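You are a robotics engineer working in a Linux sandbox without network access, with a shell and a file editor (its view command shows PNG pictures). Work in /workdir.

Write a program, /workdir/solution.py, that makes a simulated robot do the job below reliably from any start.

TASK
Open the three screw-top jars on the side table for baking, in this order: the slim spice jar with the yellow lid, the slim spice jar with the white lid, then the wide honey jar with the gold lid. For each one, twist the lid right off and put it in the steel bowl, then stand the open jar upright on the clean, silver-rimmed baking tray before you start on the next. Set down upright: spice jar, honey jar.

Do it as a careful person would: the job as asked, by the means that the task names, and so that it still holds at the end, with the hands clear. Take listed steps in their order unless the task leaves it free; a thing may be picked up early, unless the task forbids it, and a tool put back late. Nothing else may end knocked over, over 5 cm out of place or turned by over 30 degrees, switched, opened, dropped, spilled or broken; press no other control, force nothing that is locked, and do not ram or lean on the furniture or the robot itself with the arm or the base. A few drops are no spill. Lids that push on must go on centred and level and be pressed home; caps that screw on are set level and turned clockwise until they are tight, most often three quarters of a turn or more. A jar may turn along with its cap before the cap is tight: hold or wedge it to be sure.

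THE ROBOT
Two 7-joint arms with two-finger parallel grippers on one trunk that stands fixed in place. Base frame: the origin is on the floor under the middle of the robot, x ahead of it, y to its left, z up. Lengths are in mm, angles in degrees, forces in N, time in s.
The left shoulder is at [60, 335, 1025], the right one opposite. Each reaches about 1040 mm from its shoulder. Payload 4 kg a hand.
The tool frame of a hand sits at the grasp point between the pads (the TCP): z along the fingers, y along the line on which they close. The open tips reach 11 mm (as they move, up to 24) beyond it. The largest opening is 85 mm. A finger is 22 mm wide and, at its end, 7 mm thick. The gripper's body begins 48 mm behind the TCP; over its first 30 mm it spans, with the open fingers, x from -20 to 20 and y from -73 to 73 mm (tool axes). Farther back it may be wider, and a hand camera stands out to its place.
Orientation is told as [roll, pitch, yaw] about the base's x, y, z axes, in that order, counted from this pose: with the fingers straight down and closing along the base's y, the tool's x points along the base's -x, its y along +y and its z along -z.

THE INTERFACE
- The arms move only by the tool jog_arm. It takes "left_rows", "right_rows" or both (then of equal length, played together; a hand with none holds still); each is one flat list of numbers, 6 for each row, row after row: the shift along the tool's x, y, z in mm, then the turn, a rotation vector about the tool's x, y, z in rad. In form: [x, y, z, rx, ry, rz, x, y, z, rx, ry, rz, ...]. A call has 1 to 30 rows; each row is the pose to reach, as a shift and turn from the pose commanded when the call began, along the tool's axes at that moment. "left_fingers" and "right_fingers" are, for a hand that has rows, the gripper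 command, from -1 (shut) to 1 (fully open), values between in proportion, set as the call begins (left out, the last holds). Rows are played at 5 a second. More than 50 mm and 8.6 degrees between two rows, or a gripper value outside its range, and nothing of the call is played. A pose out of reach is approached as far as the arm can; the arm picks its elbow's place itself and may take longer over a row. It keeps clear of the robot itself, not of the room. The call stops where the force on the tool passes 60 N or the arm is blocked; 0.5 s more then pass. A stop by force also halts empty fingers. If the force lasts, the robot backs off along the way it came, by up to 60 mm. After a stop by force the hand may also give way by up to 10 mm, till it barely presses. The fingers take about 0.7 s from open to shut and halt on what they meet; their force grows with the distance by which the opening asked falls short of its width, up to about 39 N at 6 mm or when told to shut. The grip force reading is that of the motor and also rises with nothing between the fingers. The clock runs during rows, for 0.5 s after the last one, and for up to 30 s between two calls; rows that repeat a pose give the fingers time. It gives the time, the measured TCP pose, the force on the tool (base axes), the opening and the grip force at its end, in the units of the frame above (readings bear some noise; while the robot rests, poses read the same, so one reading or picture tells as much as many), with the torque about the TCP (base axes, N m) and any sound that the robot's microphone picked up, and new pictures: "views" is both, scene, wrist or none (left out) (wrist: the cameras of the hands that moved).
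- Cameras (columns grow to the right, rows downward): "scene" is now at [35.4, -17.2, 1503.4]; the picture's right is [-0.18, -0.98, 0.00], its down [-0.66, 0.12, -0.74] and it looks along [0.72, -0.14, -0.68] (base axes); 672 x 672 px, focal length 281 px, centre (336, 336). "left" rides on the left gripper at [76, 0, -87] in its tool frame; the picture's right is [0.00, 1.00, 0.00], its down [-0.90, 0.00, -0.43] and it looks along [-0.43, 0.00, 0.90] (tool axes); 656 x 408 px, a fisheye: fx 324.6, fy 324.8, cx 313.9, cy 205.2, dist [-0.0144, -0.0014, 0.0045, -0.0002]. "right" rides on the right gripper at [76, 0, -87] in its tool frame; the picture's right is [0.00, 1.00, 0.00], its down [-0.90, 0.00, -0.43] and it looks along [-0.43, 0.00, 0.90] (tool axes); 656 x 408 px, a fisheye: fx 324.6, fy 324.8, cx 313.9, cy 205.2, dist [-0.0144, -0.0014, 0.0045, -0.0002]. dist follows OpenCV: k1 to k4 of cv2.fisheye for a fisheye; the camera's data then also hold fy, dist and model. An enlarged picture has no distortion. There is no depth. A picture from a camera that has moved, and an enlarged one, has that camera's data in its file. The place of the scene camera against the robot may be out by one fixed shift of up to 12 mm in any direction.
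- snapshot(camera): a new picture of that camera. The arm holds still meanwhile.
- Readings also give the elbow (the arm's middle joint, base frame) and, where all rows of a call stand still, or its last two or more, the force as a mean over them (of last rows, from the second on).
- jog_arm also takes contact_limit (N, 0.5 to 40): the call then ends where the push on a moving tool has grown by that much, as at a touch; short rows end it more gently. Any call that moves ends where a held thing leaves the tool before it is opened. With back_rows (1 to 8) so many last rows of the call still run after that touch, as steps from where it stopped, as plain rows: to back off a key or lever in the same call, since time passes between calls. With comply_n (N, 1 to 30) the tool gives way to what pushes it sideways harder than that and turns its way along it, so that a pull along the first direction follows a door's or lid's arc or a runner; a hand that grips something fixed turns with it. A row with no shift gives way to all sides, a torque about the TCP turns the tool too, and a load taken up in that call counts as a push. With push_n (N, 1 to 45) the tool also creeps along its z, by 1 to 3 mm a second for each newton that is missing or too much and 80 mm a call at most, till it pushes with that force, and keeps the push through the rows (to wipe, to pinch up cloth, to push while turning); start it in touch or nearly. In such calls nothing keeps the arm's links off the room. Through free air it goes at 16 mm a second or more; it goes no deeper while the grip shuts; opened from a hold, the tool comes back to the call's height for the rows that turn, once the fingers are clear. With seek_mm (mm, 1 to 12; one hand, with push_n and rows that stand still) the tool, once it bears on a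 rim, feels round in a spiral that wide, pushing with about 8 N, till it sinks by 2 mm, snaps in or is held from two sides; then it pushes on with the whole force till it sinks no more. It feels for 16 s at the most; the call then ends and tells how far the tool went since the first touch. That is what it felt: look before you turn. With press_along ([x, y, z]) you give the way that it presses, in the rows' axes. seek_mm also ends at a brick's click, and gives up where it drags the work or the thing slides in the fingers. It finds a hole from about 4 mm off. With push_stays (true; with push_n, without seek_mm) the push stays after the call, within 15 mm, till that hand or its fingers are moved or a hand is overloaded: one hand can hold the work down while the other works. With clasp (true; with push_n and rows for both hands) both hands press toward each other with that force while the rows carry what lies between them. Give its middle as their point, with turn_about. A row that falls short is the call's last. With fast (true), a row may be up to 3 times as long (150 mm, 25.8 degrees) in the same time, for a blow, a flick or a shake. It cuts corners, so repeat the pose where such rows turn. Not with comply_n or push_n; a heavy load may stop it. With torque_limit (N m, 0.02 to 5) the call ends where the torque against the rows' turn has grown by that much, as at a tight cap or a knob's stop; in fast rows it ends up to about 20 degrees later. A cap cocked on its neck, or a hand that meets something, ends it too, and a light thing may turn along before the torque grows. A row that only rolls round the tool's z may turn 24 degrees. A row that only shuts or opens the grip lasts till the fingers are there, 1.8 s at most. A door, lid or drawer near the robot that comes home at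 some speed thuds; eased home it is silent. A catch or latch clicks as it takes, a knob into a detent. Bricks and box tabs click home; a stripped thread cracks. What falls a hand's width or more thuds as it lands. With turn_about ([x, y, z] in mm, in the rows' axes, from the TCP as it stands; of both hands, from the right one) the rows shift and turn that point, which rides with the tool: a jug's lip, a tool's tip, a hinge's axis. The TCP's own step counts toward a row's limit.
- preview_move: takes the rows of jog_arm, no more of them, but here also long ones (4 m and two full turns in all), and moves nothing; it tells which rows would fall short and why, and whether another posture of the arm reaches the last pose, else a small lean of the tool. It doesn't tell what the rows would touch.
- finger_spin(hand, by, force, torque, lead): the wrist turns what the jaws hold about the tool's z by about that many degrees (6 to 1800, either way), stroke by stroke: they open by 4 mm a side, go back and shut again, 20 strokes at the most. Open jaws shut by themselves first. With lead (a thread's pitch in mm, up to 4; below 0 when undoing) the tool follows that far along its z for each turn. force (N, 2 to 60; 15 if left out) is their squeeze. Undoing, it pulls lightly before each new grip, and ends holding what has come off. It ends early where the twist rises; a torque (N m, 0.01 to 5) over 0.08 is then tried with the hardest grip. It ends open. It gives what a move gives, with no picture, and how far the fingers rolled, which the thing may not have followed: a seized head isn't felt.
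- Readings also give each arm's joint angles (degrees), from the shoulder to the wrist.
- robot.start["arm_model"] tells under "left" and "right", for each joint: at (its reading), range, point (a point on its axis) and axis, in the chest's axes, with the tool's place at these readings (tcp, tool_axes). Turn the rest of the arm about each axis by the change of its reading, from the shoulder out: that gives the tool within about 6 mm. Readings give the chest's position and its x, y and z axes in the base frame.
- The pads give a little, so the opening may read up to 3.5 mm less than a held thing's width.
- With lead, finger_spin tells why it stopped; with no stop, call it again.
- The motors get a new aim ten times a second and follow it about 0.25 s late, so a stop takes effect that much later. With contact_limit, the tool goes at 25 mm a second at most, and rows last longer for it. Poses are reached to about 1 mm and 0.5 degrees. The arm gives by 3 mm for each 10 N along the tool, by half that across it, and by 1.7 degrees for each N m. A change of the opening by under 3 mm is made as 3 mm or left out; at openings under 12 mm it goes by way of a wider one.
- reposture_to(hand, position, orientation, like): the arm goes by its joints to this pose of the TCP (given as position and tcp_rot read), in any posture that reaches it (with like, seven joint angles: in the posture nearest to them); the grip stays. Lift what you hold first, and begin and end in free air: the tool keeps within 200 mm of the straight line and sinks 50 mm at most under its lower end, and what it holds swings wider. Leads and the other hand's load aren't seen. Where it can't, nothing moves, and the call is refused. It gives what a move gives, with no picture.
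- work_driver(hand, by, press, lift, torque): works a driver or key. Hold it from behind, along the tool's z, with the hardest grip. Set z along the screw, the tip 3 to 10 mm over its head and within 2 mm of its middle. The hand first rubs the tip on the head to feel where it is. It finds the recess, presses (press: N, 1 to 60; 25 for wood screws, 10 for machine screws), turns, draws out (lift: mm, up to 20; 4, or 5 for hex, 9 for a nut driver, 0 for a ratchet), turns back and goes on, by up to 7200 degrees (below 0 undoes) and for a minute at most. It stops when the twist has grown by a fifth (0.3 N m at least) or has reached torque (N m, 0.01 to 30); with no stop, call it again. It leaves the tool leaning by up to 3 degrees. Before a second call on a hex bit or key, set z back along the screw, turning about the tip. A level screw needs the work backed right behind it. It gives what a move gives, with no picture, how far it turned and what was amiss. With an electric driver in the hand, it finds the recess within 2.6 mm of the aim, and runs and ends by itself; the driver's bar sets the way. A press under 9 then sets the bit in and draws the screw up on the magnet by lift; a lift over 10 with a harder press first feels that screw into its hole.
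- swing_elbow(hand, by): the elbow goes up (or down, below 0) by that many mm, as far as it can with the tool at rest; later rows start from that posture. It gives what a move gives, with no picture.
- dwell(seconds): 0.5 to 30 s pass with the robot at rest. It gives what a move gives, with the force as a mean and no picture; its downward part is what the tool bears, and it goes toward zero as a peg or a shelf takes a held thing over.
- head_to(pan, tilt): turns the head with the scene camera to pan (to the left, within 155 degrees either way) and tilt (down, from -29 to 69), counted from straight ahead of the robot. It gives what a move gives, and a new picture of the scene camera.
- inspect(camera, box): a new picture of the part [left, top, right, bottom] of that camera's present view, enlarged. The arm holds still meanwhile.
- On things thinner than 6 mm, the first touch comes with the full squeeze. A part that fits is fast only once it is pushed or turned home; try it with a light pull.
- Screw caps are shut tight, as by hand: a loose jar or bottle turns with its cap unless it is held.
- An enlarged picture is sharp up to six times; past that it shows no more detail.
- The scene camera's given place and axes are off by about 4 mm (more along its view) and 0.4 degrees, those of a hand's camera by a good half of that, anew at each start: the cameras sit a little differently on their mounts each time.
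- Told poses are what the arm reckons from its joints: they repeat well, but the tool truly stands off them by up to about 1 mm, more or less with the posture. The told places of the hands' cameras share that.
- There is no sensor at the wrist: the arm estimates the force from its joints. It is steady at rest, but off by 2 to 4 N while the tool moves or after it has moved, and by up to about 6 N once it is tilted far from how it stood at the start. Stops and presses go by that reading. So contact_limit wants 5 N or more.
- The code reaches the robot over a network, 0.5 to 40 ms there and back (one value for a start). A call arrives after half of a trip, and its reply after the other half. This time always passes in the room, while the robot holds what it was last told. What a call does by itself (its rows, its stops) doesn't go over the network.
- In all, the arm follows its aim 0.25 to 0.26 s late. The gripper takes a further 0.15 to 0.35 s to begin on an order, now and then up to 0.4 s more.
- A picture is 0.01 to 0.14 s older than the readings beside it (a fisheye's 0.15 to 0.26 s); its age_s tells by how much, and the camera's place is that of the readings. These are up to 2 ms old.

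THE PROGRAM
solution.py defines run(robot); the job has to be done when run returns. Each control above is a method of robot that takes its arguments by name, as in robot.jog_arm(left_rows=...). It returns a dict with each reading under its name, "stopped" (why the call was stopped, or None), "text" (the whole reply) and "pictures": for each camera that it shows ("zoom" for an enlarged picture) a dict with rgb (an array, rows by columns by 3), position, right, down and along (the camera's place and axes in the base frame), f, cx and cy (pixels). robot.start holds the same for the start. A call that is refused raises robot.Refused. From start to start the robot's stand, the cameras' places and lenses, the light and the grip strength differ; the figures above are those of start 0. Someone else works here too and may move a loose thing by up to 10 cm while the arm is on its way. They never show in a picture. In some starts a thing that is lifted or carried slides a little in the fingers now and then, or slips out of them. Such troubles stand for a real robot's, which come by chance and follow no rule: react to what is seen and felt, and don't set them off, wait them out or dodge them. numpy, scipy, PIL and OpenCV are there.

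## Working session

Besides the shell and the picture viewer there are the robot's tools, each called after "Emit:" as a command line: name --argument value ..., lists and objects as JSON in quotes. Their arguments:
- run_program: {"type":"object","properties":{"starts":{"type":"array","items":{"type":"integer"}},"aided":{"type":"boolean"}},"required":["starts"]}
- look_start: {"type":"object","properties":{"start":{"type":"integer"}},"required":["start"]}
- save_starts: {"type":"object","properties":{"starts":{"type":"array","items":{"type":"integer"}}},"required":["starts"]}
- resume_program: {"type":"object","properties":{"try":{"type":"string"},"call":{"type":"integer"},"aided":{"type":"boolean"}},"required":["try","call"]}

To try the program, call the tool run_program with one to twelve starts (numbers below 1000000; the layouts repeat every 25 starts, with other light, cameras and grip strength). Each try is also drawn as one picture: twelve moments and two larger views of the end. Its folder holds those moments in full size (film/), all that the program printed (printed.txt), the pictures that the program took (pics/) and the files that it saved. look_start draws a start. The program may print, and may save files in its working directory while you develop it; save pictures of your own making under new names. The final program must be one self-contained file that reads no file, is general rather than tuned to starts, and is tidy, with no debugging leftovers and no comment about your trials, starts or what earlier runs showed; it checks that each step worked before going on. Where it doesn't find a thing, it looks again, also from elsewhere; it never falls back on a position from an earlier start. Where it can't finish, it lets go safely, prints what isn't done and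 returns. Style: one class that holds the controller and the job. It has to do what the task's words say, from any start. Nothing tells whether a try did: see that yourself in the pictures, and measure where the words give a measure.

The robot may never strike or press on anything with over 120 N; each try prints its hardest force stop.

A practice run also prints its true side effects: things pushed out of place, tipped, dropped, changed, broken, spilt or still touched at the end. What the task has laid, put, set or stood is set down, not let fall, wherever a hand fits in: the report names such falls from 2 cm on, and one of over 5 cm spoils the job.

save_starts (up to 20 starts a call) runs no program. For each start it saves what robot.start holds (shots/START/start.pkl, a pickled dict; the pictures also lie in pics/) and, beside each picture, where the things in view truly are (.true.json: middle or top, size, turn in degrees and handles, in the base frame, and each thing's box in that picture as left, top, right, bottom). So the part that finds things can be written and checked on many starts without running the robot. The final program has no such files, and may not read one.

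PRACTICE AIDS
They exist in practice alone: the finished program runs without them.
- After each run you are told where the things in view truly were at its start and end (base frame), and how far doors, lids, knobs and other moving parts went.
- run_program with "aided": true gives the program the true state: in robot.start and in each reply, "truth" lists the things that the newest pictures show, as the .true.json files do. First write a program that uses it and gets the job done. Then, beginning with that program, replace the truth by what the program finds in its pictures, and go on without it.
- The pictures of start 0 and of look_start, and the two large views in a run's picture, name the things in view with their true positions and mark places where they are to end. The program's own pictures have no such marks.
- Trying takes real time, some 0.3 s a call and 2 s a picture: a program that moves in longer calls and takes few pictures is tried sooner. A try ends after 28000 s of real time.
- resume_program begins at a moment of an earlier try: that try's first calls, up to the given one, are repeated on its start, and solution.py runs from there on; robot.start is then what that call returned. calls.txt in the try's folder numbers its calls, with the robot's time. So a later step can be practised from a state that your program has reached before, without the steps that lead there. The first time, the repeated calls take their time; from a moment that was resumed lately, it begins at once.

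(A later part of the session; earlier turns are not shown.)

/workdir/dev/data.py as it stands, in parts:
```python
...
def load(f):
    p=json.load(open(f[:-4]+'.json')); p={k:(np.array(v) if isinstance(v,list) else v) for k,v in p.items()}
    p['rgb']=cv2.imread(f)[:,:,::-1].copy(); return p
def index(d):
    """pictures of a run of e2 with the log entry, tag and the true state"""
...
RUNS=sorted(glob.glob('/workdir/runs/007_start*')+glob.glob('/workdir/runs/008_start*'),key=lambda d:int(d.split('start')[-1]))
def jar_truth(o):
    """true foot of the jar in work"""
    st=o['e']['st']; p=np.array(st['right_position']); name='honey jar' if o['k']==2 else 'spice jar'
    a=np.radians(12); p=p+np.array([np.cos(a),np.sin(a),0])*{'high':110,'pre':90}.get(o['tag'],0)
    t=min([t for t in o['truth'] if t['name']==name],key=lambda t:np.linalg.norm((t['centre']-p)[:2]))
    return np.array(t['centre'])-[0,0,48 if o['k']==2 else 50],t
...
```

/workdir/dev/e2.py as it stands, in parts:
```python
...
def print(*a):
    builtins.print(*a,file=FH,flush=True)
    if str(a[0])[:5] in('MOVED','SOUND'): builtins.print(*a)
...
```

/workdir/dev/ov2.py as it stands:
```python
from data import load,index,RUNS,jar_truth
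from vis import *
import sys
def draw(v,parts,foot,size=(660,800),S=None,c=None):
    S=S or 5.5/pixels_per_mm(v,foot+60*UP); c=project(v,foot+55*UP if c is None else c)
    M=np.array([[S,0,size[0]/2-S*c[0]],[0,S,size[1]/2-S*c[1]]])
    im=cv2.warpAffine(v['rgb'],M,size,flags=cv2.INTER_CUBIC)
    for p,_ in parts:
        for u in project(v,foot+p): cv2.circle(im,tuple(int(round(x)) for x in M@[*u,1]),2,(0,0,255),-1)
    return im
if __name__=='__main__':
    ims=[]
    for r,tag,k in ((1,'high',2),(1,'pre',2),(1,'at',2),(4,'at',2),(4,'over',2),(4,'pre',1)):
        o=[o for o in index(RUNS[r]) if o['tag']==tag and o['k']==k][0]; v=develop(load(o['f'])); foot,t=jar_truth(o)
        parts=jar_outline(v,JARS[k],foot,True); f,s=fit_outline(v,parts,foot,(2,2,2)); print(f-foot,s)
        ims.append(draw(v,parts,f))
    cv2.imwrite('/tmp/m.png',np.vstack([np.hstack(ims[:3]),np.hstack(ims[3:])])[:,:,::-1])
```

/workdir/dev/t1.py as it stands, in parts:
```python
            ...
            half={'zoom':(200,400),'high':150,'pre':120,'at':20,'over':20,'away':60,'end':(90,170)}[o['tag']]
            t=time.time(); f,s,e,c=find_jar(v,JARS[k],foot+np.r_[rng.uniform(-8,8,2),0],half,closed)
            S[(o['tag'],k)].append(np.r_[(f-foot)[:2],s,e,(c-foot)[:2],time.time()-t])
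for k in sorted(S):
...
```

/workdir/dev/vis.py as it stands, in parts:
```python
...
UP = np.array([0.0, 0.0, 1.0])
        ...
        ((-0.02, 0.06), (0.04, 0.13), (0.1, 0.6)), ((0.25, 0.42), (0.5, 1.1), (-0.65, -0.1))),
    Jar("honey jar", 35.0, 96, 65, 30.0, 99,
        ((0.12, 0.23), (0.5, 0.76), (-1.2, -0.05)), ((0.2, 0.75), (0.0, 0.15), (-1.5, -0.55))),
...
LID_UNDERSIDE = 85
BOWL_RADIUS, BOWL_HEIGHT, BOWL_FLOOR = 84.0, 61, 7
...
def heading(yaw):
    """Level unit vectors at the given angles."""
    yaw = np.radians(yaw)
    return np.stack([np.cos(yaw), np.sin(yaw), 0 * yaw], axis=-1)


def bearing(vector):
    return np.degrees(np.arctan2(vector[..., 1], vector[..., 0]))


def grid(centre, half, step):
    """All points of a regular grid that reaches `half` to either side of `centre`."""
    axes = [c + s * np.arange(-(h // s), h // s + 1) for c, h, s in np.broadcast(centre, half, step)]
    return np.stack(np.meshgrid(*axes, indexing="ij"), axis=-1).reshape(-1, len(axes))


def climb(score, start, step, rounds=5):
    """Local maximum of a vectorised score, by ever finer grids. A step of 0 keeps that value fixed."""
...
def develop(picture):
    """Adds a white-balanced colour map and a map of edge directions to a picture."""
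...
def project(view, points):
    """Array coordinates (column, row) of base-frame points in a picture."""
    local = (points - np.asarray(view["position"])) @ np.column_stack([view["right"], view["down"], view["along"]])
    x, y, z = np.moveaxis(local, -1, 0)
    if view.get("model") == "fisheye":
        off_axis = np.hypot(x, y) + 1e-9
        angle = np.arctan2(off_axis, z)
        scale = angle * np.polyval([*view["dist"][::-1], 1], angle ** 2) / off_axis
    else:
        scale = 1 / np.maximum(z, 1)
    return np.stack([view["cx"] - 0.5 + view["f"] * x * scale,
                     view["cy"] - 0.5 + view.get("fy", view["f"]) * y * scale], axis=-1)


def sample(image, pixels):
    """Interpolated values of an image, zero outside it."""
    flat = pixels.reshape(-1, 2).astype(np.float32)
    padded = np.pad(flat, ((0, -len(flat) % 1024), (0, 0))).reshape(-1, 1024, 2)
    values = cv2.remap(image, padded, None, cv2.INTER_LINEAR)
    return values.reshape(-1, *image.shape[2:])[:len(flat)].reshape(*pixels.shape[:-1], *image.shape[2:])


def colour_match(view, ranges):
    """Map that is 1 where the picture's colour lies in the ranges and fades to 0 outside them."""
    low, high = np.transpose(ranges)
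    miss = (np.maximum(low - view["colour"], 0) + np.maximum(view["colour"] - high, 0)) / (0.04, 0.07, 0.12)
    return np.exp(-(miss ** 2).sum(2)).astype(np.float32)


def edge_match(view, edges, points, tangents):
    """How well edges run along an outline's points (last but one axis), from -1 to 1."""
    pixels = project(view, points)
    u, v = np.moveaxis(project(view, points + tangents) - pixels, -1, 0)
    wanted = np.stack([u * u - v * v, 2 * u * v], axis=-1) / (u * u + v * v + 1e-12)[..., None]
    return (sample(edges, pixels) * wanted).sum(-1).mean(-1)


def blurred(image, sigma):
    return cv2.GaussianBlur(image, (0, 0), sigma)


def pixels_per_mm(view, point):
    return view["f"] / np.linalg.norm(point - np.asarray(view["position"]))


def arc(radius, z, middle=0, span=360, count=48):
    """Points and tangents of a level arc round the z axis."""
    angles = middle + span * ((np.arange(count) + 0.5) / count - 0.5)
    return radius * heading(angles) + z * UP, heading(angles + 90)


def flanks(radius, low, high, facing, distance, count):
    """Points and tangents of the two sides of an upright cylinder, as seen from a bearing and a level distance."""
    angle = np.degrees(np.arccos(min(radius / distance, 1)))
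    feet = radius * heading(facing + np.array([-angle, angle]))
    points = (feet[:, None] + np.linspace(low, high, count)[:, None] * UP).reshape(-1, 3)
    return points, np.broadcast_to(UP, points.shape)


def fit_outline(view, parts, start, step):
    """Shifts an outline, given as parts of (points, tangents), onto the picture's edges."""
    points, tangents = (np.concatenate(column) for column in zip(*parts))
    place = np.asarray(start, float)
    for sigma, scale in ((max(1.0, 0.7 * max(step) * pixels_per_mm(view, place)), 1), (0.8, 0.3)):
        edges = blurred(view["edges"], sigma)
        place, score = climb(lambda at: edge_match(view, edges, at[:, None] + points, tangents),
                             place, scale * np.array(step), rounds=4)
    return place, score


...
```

View /tmp/m.png

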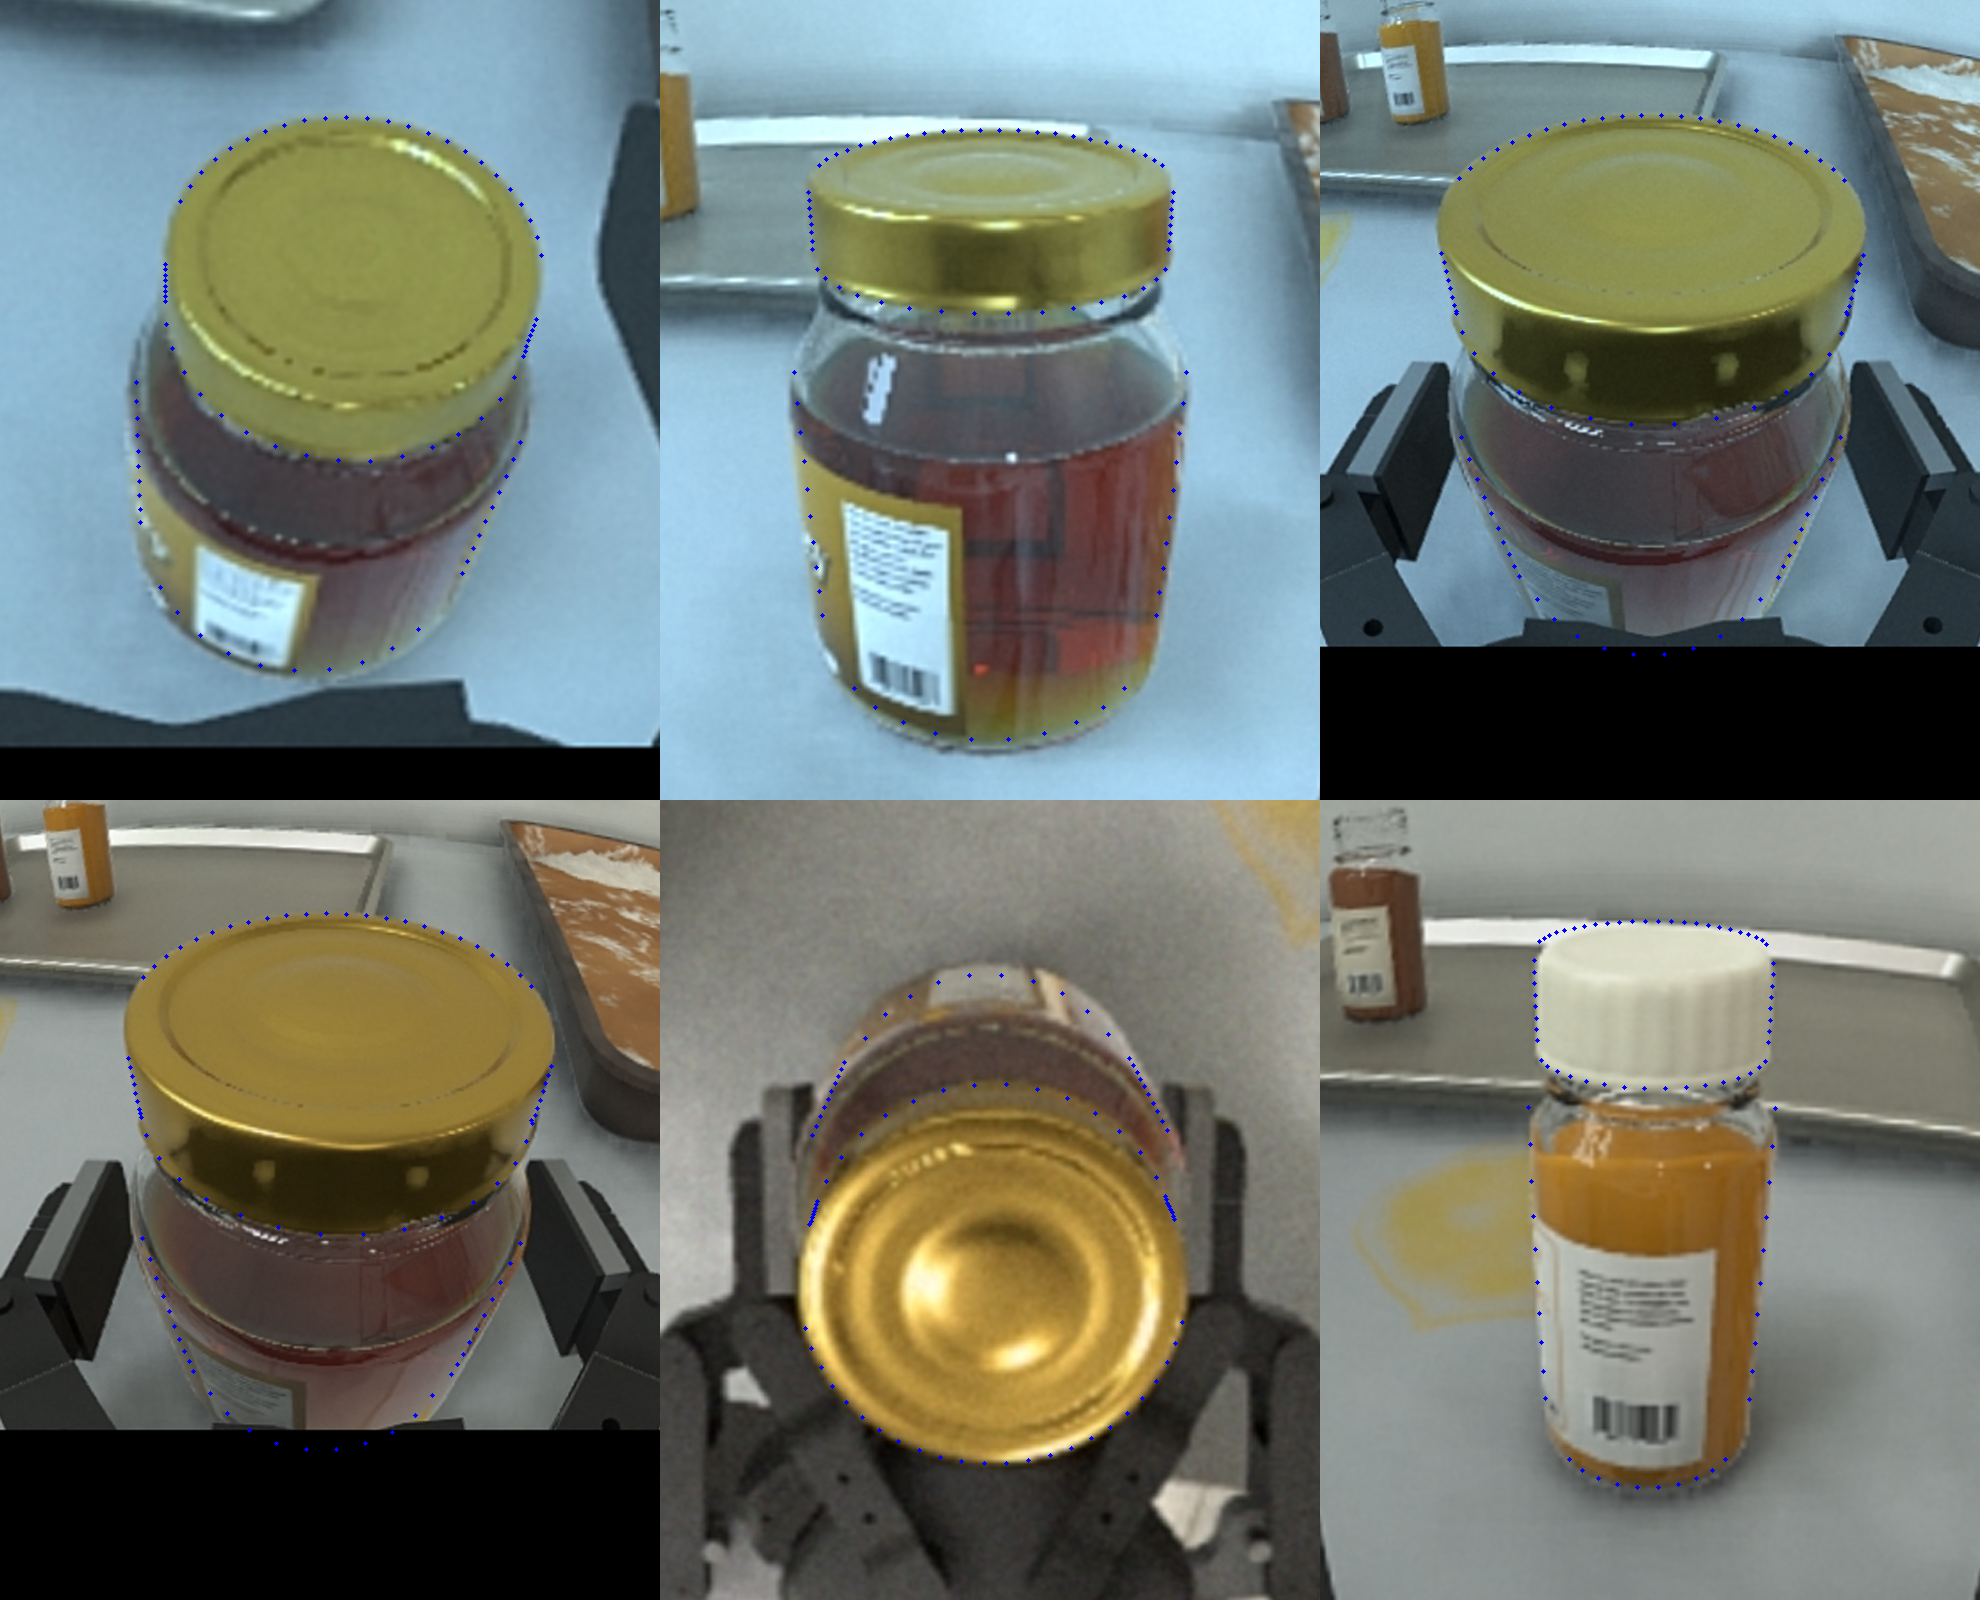

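```bash
cd /workdir; cat > dev/cal.py <<'E'
from data import load,index,RUNS,jar_truth
from vis import *
np.set_printoptions(precision=2,suppress=True,linewidth=200)
D=[]
for r,d in enumerate(RUNS):
    for o in index(d):
        if o['tag'] in('high','pre','at'):
            v=develop(load(o['f'])); v['edges']=blurred(v['edges'],0.8); del v['colour'],v['rgb']
            D.append((r,o['k']//2,v,jar_truth(o)[0]))
names='rtop ztop rlid zund rbody rbase zbase rund'.split()
P=[np.array([19,103,19.5,85,21.5,20,1,19.5]),np.array([29.5,99,30,85,35,33.5,1,30.])]
def outl(v,foot,p,t):
    to=np.asarray(v['position'])-foot; f,dist=bearing(to),np.hypot(*to[:2])
    parts=[flanks(p[4],10,(75,62)[t],f,dist,10),arc(p[5],p[6],f,120,10),arc(p[0],p[1],f+180,170,24),arc(p[7],p[3],f,150,16),flanks(p[2],88,p[1]-3,f,dist,8)]
    return [np.concatenate(c) for c in zip(*parts)]
off=np.zeros((len(RUNS),3))
for it in range(4):
    for r in range(len(RUNS)):
        items=[(v,foot,outl(v,foot,P[t],t)) for rr,t,v,foot in D if rr==r]
        off[r],s=climb(lambda at:sum(edge_match(v,v['edges'],at[:,None]+foot+pt,tg) for v,foot,(pt,tg) in items)/len(items),off[r],(2,2,2) if it==0 else (.7,.7,.7),4)
    print('mean off',off.mean(0),'sd',off.std(0))
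    for t in (0,1):
        for i in range(8):
            ds=np.arange(-1.5,1.51,.25); sc=[]
            for dd in ds:
                p=P[t].copy(); p[i]+=dd
                sc.append(np.mean([edge_match(v,v['edges'],foot+off[r]+o[0],o[1]) for r,tt,v,foot in D if tt==t for o in [outl(v,foot,p,t)]]))
            P[t][i]+=ds[np.argmax(sc)]
        print(t,dict(zip(names,P[t].tolist())),max(sc))
print(off); np.save('off_right.npy',off)
E
cd dev; time python3 cal.py
```

```text
mean off [ 1.25 -0.11 -1.29] sd [2.61 1.87 1.93]
0 {'rtop': 19.0, 'ztop': 103.25, 'rlid': 19.75, 'zund': 85.0, 'rbody': 21.0, 'rbase': 21.5, 'zbase': -0.5, 'rund': 19.5} 0.6573640126928849
1 {'rtop': 28.25, 'ztop': 98.75, 'rlid': 29.25, 'zund': 85.75, 'rbody': 35.0, 'rbase': 33.5, 'zbase': 2.5, 'rund': 30.0} 0.6717813141276946
mean off [ 0.9  -0.23 -1.06] sd [2.52 1.81 1.89]
0 {'rtop': 18.75, 'ztop': 103.25, 'rlid': 19.75, 'zund': 85.25, 'rbody': 21.0, 'rbase': 21.75, 'zbase': -0.5, 'rund': 19.5} 0.6674540113228044
1 {'rtop': 28.5, 'ztop': 98.75, 'rlid': 29.25, 'zund': 86.0, 'rbody': 34.75, 'rbase': 33.25, 'zbase': 2.75, 'rund': 29.75} 0.6774187456902917
mean off [ 0.78 -0.24 -1.  ] sd [2.53 1.82 1.88]
0 {'rtop': 18.75, 'ztop': 103.25, 'rlid': 19.75, 'zund': 85.25, 'rbody': 21.0, 'rbase': 21.75, 'zbase': 0.0, 'rund': 19.5} 0.6683760567962134
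1 {'rtop': 28.5, 'ztop': 98.75, 'rlid': 29.25, 'zund': 85.75, 'rbody': 34.75, 'rbase': 33.5, 'zbase': 3.25, 'rund': 29.75} 0.6779539450408647
mean off [ 0.73 -0.26 -0.97] sd [2.54 1.81 1.88]
0 {'rtop': 18.75, 'ztop': 103.25, 'rlid': 19.5, 'zund': 85.25, 'rbody': 21.0, 'rbase': 21.75, 'zbase': 0.0, 'rund': 19.5} 0.6686025429768084
1 {'rtop': 28.5, 'ztop': 98.75, 'rlid': 29.0, 'zund': 85.75, 'rbody': 34.75, 'rbase': 33.75, 'zbase': 3.75, 'rund': 29.75} 0.6784498168237998
[[ 0.4  -1.68  1.1 ]
 [ 0.15 -0.75  2.26]
 [ 3.41  0.34 -4.41]
 [-1.01 -1.68 -3.25]
 [-0.69 -3.75 -1.08]
 [ 3.96 -0.26 -3.56]
 [ 6.31 -1.26 -1.07]
 [-1.2  -2.34 -2.65]
 [-1.6   1.    0.75]
 [ 2.89 -2.59 -0.31]
 [-0.01  1.   -1.41]
 [ 0.21 -1.93  2.01]
 [-2.7   1.57  1.69]
 [ 1.9   1.66 -1.66]
 [ 2.62  2.15 -1.73]
 [ 1.52  2.06 -2.09]
 [ 1.64  2.4  -1.24]
 [-4.67 -0.59 -0.74]]
real	1m4.077s
user	0m59.746s
sys	0m4.495s
```

```bash
cd /workdir; python3 - <<'E'
s=open('dev/vis.py').read()
i=s.index('def fit_outline')
s=s[:i]+'''def fit_outline(view, parts, start, in_depth):
    """Shifts an outline, given as parts of (points, tangents), onto the picture's edges: (place, score).

    With `in_depth` the outline's size in the picture tells its distance; otherwise it keeps its height.
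    """
    points, tangents = (np.concatenate(column) for column in zip(*parts))
    axes, step = np.eye(3), np.array([2.0, 2.0, 0.0])
    if in_depth:
        ray = start + points.mean(0) - np.asarray(view["position"])
        axes = Rotation.align_vectors([ray / np.linalg.norm(ray)], [-UP])[0].as_matrix().T
        step[2] = 0.02 * np.linalg.norm(ray)
    shift = np.zeros(3)
    for sigma, scale in ((max(1.0, 1.4 * pixels_per_mm(view, start)), 1), (0.8, 0.3)):
        edges = blurred(view["edges"], sigma)
        shift, score = climb(lambda at: edge_match(view, edges, (start + at @ axes)[:, None] + points, tangents),
                             shift, scale * step)
    return start + shift @ axes, score


def jar_outline(view, jar, foot, closed):
    towards = np.asarray(view["position"]) - foot
    facing, distance = bearing(towards), np.hypot(*towards[:2])
    body = [flanks(jar.radius - 0.4, 10, jar.fill, facing, distance, 10), arc(jar.radius - 0.5, 1.5, facing, 120, 10)]
    if not closed:
        return body + [arc(jar.lid_radius - 3, jar.height, count=30)]
    return body + [arc(0.955 * jar.lid_radius, jar.lid_top, facing + 180, 170, 24),
                   arc(jar.lid_radius, LID_UNDERSIDE, facing, 150, 16),
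                   flanks(0.985 * jar.lid_radius, LID_UNDERSIDE + 3, jar.lid_top - 3, facing, distance, 8)]


def find_jar(view, jar, around, half, closed=True, in_depth=False):
    """Foot of an upright jar within `half` of a point on its support, by its colours and outline, or None."""
    feet = grid(around, (*np.broadcast_to(half, 2), 0), 4)
    facing = bearing(np.asarray(view["position"]) - feet)[:, None]

    def share(match, points):
        return sample(match, project(view, feet[:, None] + points)).mean(1)

    front = heading(facing + np.linspace(-60, 60, 5))
    beside = (jar.radius + 8) * heading(facing + np.array([-90, 90]))
    fill = colour_match(view, jar.fill_colour)
    score = np.mean([share(fill, (jar.radius - 2) * front + (jar.fill - drop) * UP) for drop in (2, 7, 12)], axis=0)
    score = np.maximum(score - 0.5 * share(fill, beside + (jar.fill - 7) * UP), 0)
    if closed:
        lid = colour_match(view, jar.lid_colour)
        top = share(lid, arc(0.75 * jar.lid_radius, jar.lid_top, count=8)[0])
        wall = share(lid, jar.lid_radius * front + (LID_UNDERSIDE + 6) * UP)
        score = np.sqrt(score * np.maximum(0.7 * top + 0.3 * wall - 0.4 * share(lid, beside + jar.lid_top * UP), 0))
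    foot = feet[score.argmax()]
    foot2, fit = fit_outline(view, jar_outline(view, jar, foot, closed), foot, in_depth)
    return foot2, score.max(), fit, foot


def find_bowl(view, around, half, in_depth=False):
    """Middle of the bowl's base within `half` (x, y, z) of a point, by its rim, or None."""
    points, tangents = arc(BOWL_RADIUS, BOWL_HEIGHT)
    places = grid(around, half, (5, 5, 25))
    edges = blurred(view["edges"], max(1.0, 2 * pixels_per_mm(view, around)))
    scores = [edge_match(view, edges, part[:, None] + points, tangents)
              for part in np.array_split(places, len(places) // 20000 + 1)]
    scores=np.concatenate(scores)
    place, fit = fit_outline(view, [arc(BOWL_RADIUS, BOWL_HEIGHT, count=120)], places[scores.argmax()], in_depth)
    second=scores[np.linalg.norm((places-place)[:,:2],axis=1)>60].max()
    return place, fit, scores.max(), second
'''
s=s.replace('65, 30.0, 99','63, 30.0, 99')
open('dev/vis.py','w').write(s)
s=open('dev/t1.py').read()
s=s.replace("half,closed)","half,closed,o['tag'] in('high','pre','at'))").replace("(f-foot)[:2],s,e","(f-foot)-(OFF[RUNS.index(d)] if o['cam']=='right' else 0),s,e").replace("S=coll","OFF=np.load('off_right.npy');S=coll")
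open('dev/t1.py','w').write(s)
E
cat > dev/t2.py <<'E'
from data import load,index,RUNS
from vis import *
import collections,time,sys
np.set_printoptions(precision=2,suppress=True,linewidth=200)
S=collections.defaultdict(list); rng=np.random.default_rng(0)
for d in RUNS:
    for o in index(d):
        if o['tag'] not in sys.argv[1:]: continue
        b=[t for t in o['truth'] if t['name']=='steel bowl']
        if not b: continue
        v=develop(load(o['f'])); foot=np.r_[b[0]['centre'][:2],690]
        t=time.time()
        if o['tag']=='zoom': r=find_bowl(v,np.array([720,0,710.]),(250,450,100),True)
        else: r=find_bowl(v,foot+np.r_[rng.uniform(-8,8,2),0],(130,130,0),o['tag']!='end')
        S[(o['tag'],o['k'])].append(np.r_[r[0]-foot,r[1:],time.time()-t])
for k in sorted(S):
    v=np.array(S[k]); print(k,len(v),'\n min',v.min(0),'\n med',np.median(v,0),'\n max',v.max(0),'\n sd ',v.std(0))
E
cd dev; python3 t1.py high pre at > /tmp/a.txt & cd /workdir/dev; python3 t2.py zoom bowl lidin end; wait; cat /tmp/a.txt
```

```text
('bowl', 0) 18 
 min [ -5.9   -2.86 -15.84   0.52   0.21   0.11   0.07] 
 med [-1.66  0.19 -7.13  0.61  0.33  0.15  0.07] 
 max [ 2.34  3.27 -1.31  0.65  0.5   0.17  0.1 ] 
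 sd  [2.26 1.7  3.81 0.03 0.09 0.02 0.01]
('bowl', 1) 18 
 min [ -6.64  -3.65 -15.5    0.54   0.23   0.1    0.06] 
 med [-2.16  0.26 -6.94  0.61  0.36  0.13  0.08] 
 max [ 2.01  3.27 -0.85  0.64  0.47  0.17  0.15] 
 sd  [2.12 2.03 3.68 0.03 0.08 0.02 0.02]
('bowl', 2) 18 
 min [ -5.77  -2.99 -12.23   0.51   0.19   0.16   0.06] 
 med [-1.55  1.01 -6.05  0.59  0.34  0.22  0.08] 
 max [2.82 5.34 1.74 0.63 0.46 0.29 0.1 ] 
 sd  [2.15 2.45 3.62 0.03 0.08 0.03 0.01]
('end', 2) 18 
 min [-3.82 -8.54  0.    0.66  0.5   0.18  0.03] 
 med [ 4.26 -0.33  0.    0.78  0.64  0.27  0.04] 
 max [11.69 10.63  0.    0.82  0.7   0.33  0.06] 
 sd  [4.24 5.17 0.   0.03 0.05 0.04 0.01]
('lidin', 0) 18 
 min [ -8.04  -3.26 -13.4    0.76   0.36   0.11   0.06] 
 med [-3.77 -0.06 -7.21  0.82  0.52  0.14  0.07] 
 max [0.4  3.61 0.01 0.85 0.68 0.16 0.15] 
 sd  [2.03 1.98 3.53 0.02 0.09 0.01 0.02]
('lidin', 1) 18 
 min [ -7.75  -3.34 -14.18   0.72   0.35   0.1    0.07] 
 med [-3.63 -0.02 -6.62  0.8   0.49  0.15  0.08] 
 max [ 0.12  2.77 -0.13  0.83  0.64  0.19  0.11] 
 sd  [2.1  1.78 3.74 0.03 0.09 0.03 0.01]
('lidin', 2) 18 
 min [ -7.68  -4.4  -13.93   0.72   0.34   0.1    0.07] 
 med [-2.32 -0.25 -6.83  0.79  0.5   0.13  0.09] 
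 max [ 2.39  1.78 -1.06  0.83  0.69  0.15  0.11] 
 sd  [2.1  1.91 3.75 0.03 0.09 0.01 0.01]
('zoom', -1) 18 
 min [ -1.4  -18.86 -24.94   0.67   0.5    0.35   2.08] 
 med [ 6.49  0.36 -3.54  0.78  0.63  0.44  2.57] 
 max [12.14  8.87  7.61  0.83  0.68  0.51  4.34] 
 sd  [3.4  6.61 7.36 0.04 0.04 0.05 0.47]
('at', 0) 18 
 min [-1.71 -0.92  0.27  0.75  0.73 -5.26 -4.08  0.07] 
 med [-0.8  -0.32  0.94  0.93  0.77  1.98 -0.43  0.1 ] 
 max [-0.28  0.43  1.99  1.    0.82  6.73  3.71  0.17] 
 sd  [0.36 0.35 0.41 0.07 0.03 3.27 2.32 0.03]
('at', 1) 18 
 min [-1.85 -0.63  0.82  0.62  0.68 -4.38 -5.08  0.07] 
 med [-1.23 -0.22  1.07  0.81  0.73  0.61 -0.02  0.09] 
 max [-0.9   0.06  1.85  0.86  0.79  8.    3.24  0.14] 
 sd  [0.26 0.16 0.23 0.07 0.02 3.44 2.33 0.02]
('at', 2) 18 
 min [ 0.14 -2.41 -5.28  0.65  0.29 -2.16 -4.34  0.07] 
 med [ 0.9  -0.08 -0.32  0.76  0.63  8.76  0.95  0.1 ] 
 max [10.25  1.11  7.88  0.94  0.67 15.08  5.22  0.11] 
 sd  [2.98 0.85 2.6  0.07 0.12 4.72 3.   0.01]
('high', 0) 18 
 min [ 0.86 -0.26 -5.98  0.88  0.81 -7.49 -4.73  0.1 ] 
 med [ 3.43  0.98 -3.37  0.96  0.84 -1.33 -1.42  0.11] 
 max [ 6.91  6.48 -0.94  1.    0.86  4.65  5.63  0.18] 
 sd  [1.89 1.63 1.42 0.03 0.01 3.4  3.43 0.02]
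('high', 1) 18 
 min [-3.06 -4.25 -2.12  0.84  0.76 -7.95 -4.64  0.1 ] 
 med [ 0.5  -0.31 -0.83  0.93  0.78 -1.37 -1.33  0.13] 
 max [2.54 1.36 1.3  0.97 0.84 5.24 1.84 0.18] 
 sd  [1.26 1.33 0.95 0.04 0.02 3.05 1.81 0.02]
('high', 2) 18 
 min [ 1.2  -1.09 -5.39  0.78  0.49 -0.65 -7.    0.09] 
 med [ 3.49  0.17 -3.29  0.82  0.8   5.53 -1.5   0.11] 
 max [ 7.37  2.55  3.8   0.95  0.83 21.51  5.33  0.2 ] 
 sd  [1.75 0.84 2.08 0.04 0.07 5.13 2.81 0.03]
('pre', 0) 18 
 min [ -6.48  -0.45  -1.91   0.64   0.71 -17.74  -7.26   0.09] 
 med [ 2.19  1.3  -0.47  0.84  0.81 -7.87 -2.1   0.1 ] 
 max [3.83 3.05 0.48 0.97 0.83 1.11 1.18 0.14] 
 sd  [2.87 0.92 0.69 0.11 0.04 5.85 2.47 0.02]
('pre', 1) 18 
 min [ -7.14  -0.95  -1.29   0.71   0.54 -18.55  -8.04   0.09] 
 med [ -0.65  -0.15   0.91   0.84   0.65 -10.42  -2.84   0.12] 
 max [ 1.51  0.94  3.79  0.91  0.73 -2.49  2.15  0.15] 
 sd  [2.55 0.5  1.28 0.06 0.05 4.75 2.65 0.02]
('pre', 2) 18 
 min [ -2.05  -1.21  -5.24   0.49   0.63 -15.16  -9.09   0.08] 
 med [ 4.17  0.43 -1.68  0.55  0.8   1.83 -4.39  0.1 ] 
 max [ 5.31  1.12 -0.26  0.65  0.82 15.46  9.8   0.13] 
 sd  [1.57 0.61 1.28 0.04 0.04 8.34 5.23 0.01]
```

```bash
cd /workdir/dev; cat > /tmp/t.py <<'E'
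import sys; sys.path.insert(0,'/workdir/dev')
from ov2 import *
ims=[]
for r,tag,k in ((1,'zoom',-1),(1,'bowl',0),(1,'lidin',1),(4,'lidin',2),(7,'lidin',1),(4,'end',2)):
    o=[o for o in index(RUNS[r]) if o['tag']==tag and o['k']==k][0]; v=develop(load(o['f']))
    b=[t for t in o['truth'] if t['name']=='steel bowl'][0]; foot=np.r_[b['centre'][:2],690]; print(b)
    parts=[arc(84,61)]; f,s=fit_outline(v,parts,foot,False); print(f-foot,s)
    ims.append(draw(v,parts+[arc(47,5)],f,size=(660,660),S=3.3/pixels_per_mm(v,foot+60*UP)))
cv2.imwrite('/tmp/m.png',np.vstack([np.hstack(ims[:3]),np.hstack(ims[3:])])[:,:,::-1])
E
python3 /tmp/t.py
```

```text
{'name': 'steel bowl', 'centre': [620.0, 230.0, 720.0], 'size': [170.0, 166.0, 61.0], 'yaw': 180.0, 'tilt': 0, 'foot_top_z': [690.0, 751.0]}
[ 2.    10.075  0.   ] 0.7961534320095763
{'name': 'steel bowl', 'centre': [620.0, 230.0, 720.0], 'size': [170.0, 166.0, 61.0], 'yaw': 180.0, 'tilt': 0, 'foot_top_z': [690.0, 751.0]}
[ 1.775 -0.8    0.   ] 0.5745064757188701
{'name': 'steel bowl', 'centre': [620.0, 229.0, 720.0], 'size': [170.0, 166.0, 61.0], 'yaw': -180.0, 'tilt': 0, 'foot_top_z': [690.0, 751.0]}
[-1.9   -1.175  0.   ] 0.7986952794807717
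{'name': 'steel bowl', 'centre': [620.0, 232.0, 720.0], 'size': [170.0, 166.0, 61.0], 'yaw': 180.0, 'tilt': 0, 'foot_top_z': [690.0, 751.0]}
[ 0.8625 -4.325   0.    ] 0.4734319422723168
{'name': 'steel bowl', 'centre': [620.0, 228.0, 720.0], 'size': [170.0, 166.0, 61.0], 'yaw': -180.0, 'tilt': 0, 'foot_top_z': [690.0, 751.0]}
[-4.2625  2.875   0.    ] 0.7848693057526127
{'name': 'steel bowl', 'centre': [620.0, 232.0, 720.0], 'size': [170.0, 166.0, 61.0], 'yaw': 180.0, 'tilt': 0, 'foot_top_z': [690.0, 751.0]}
[-3.65   -4.9625  0.    ] 0.7726997675442685
```

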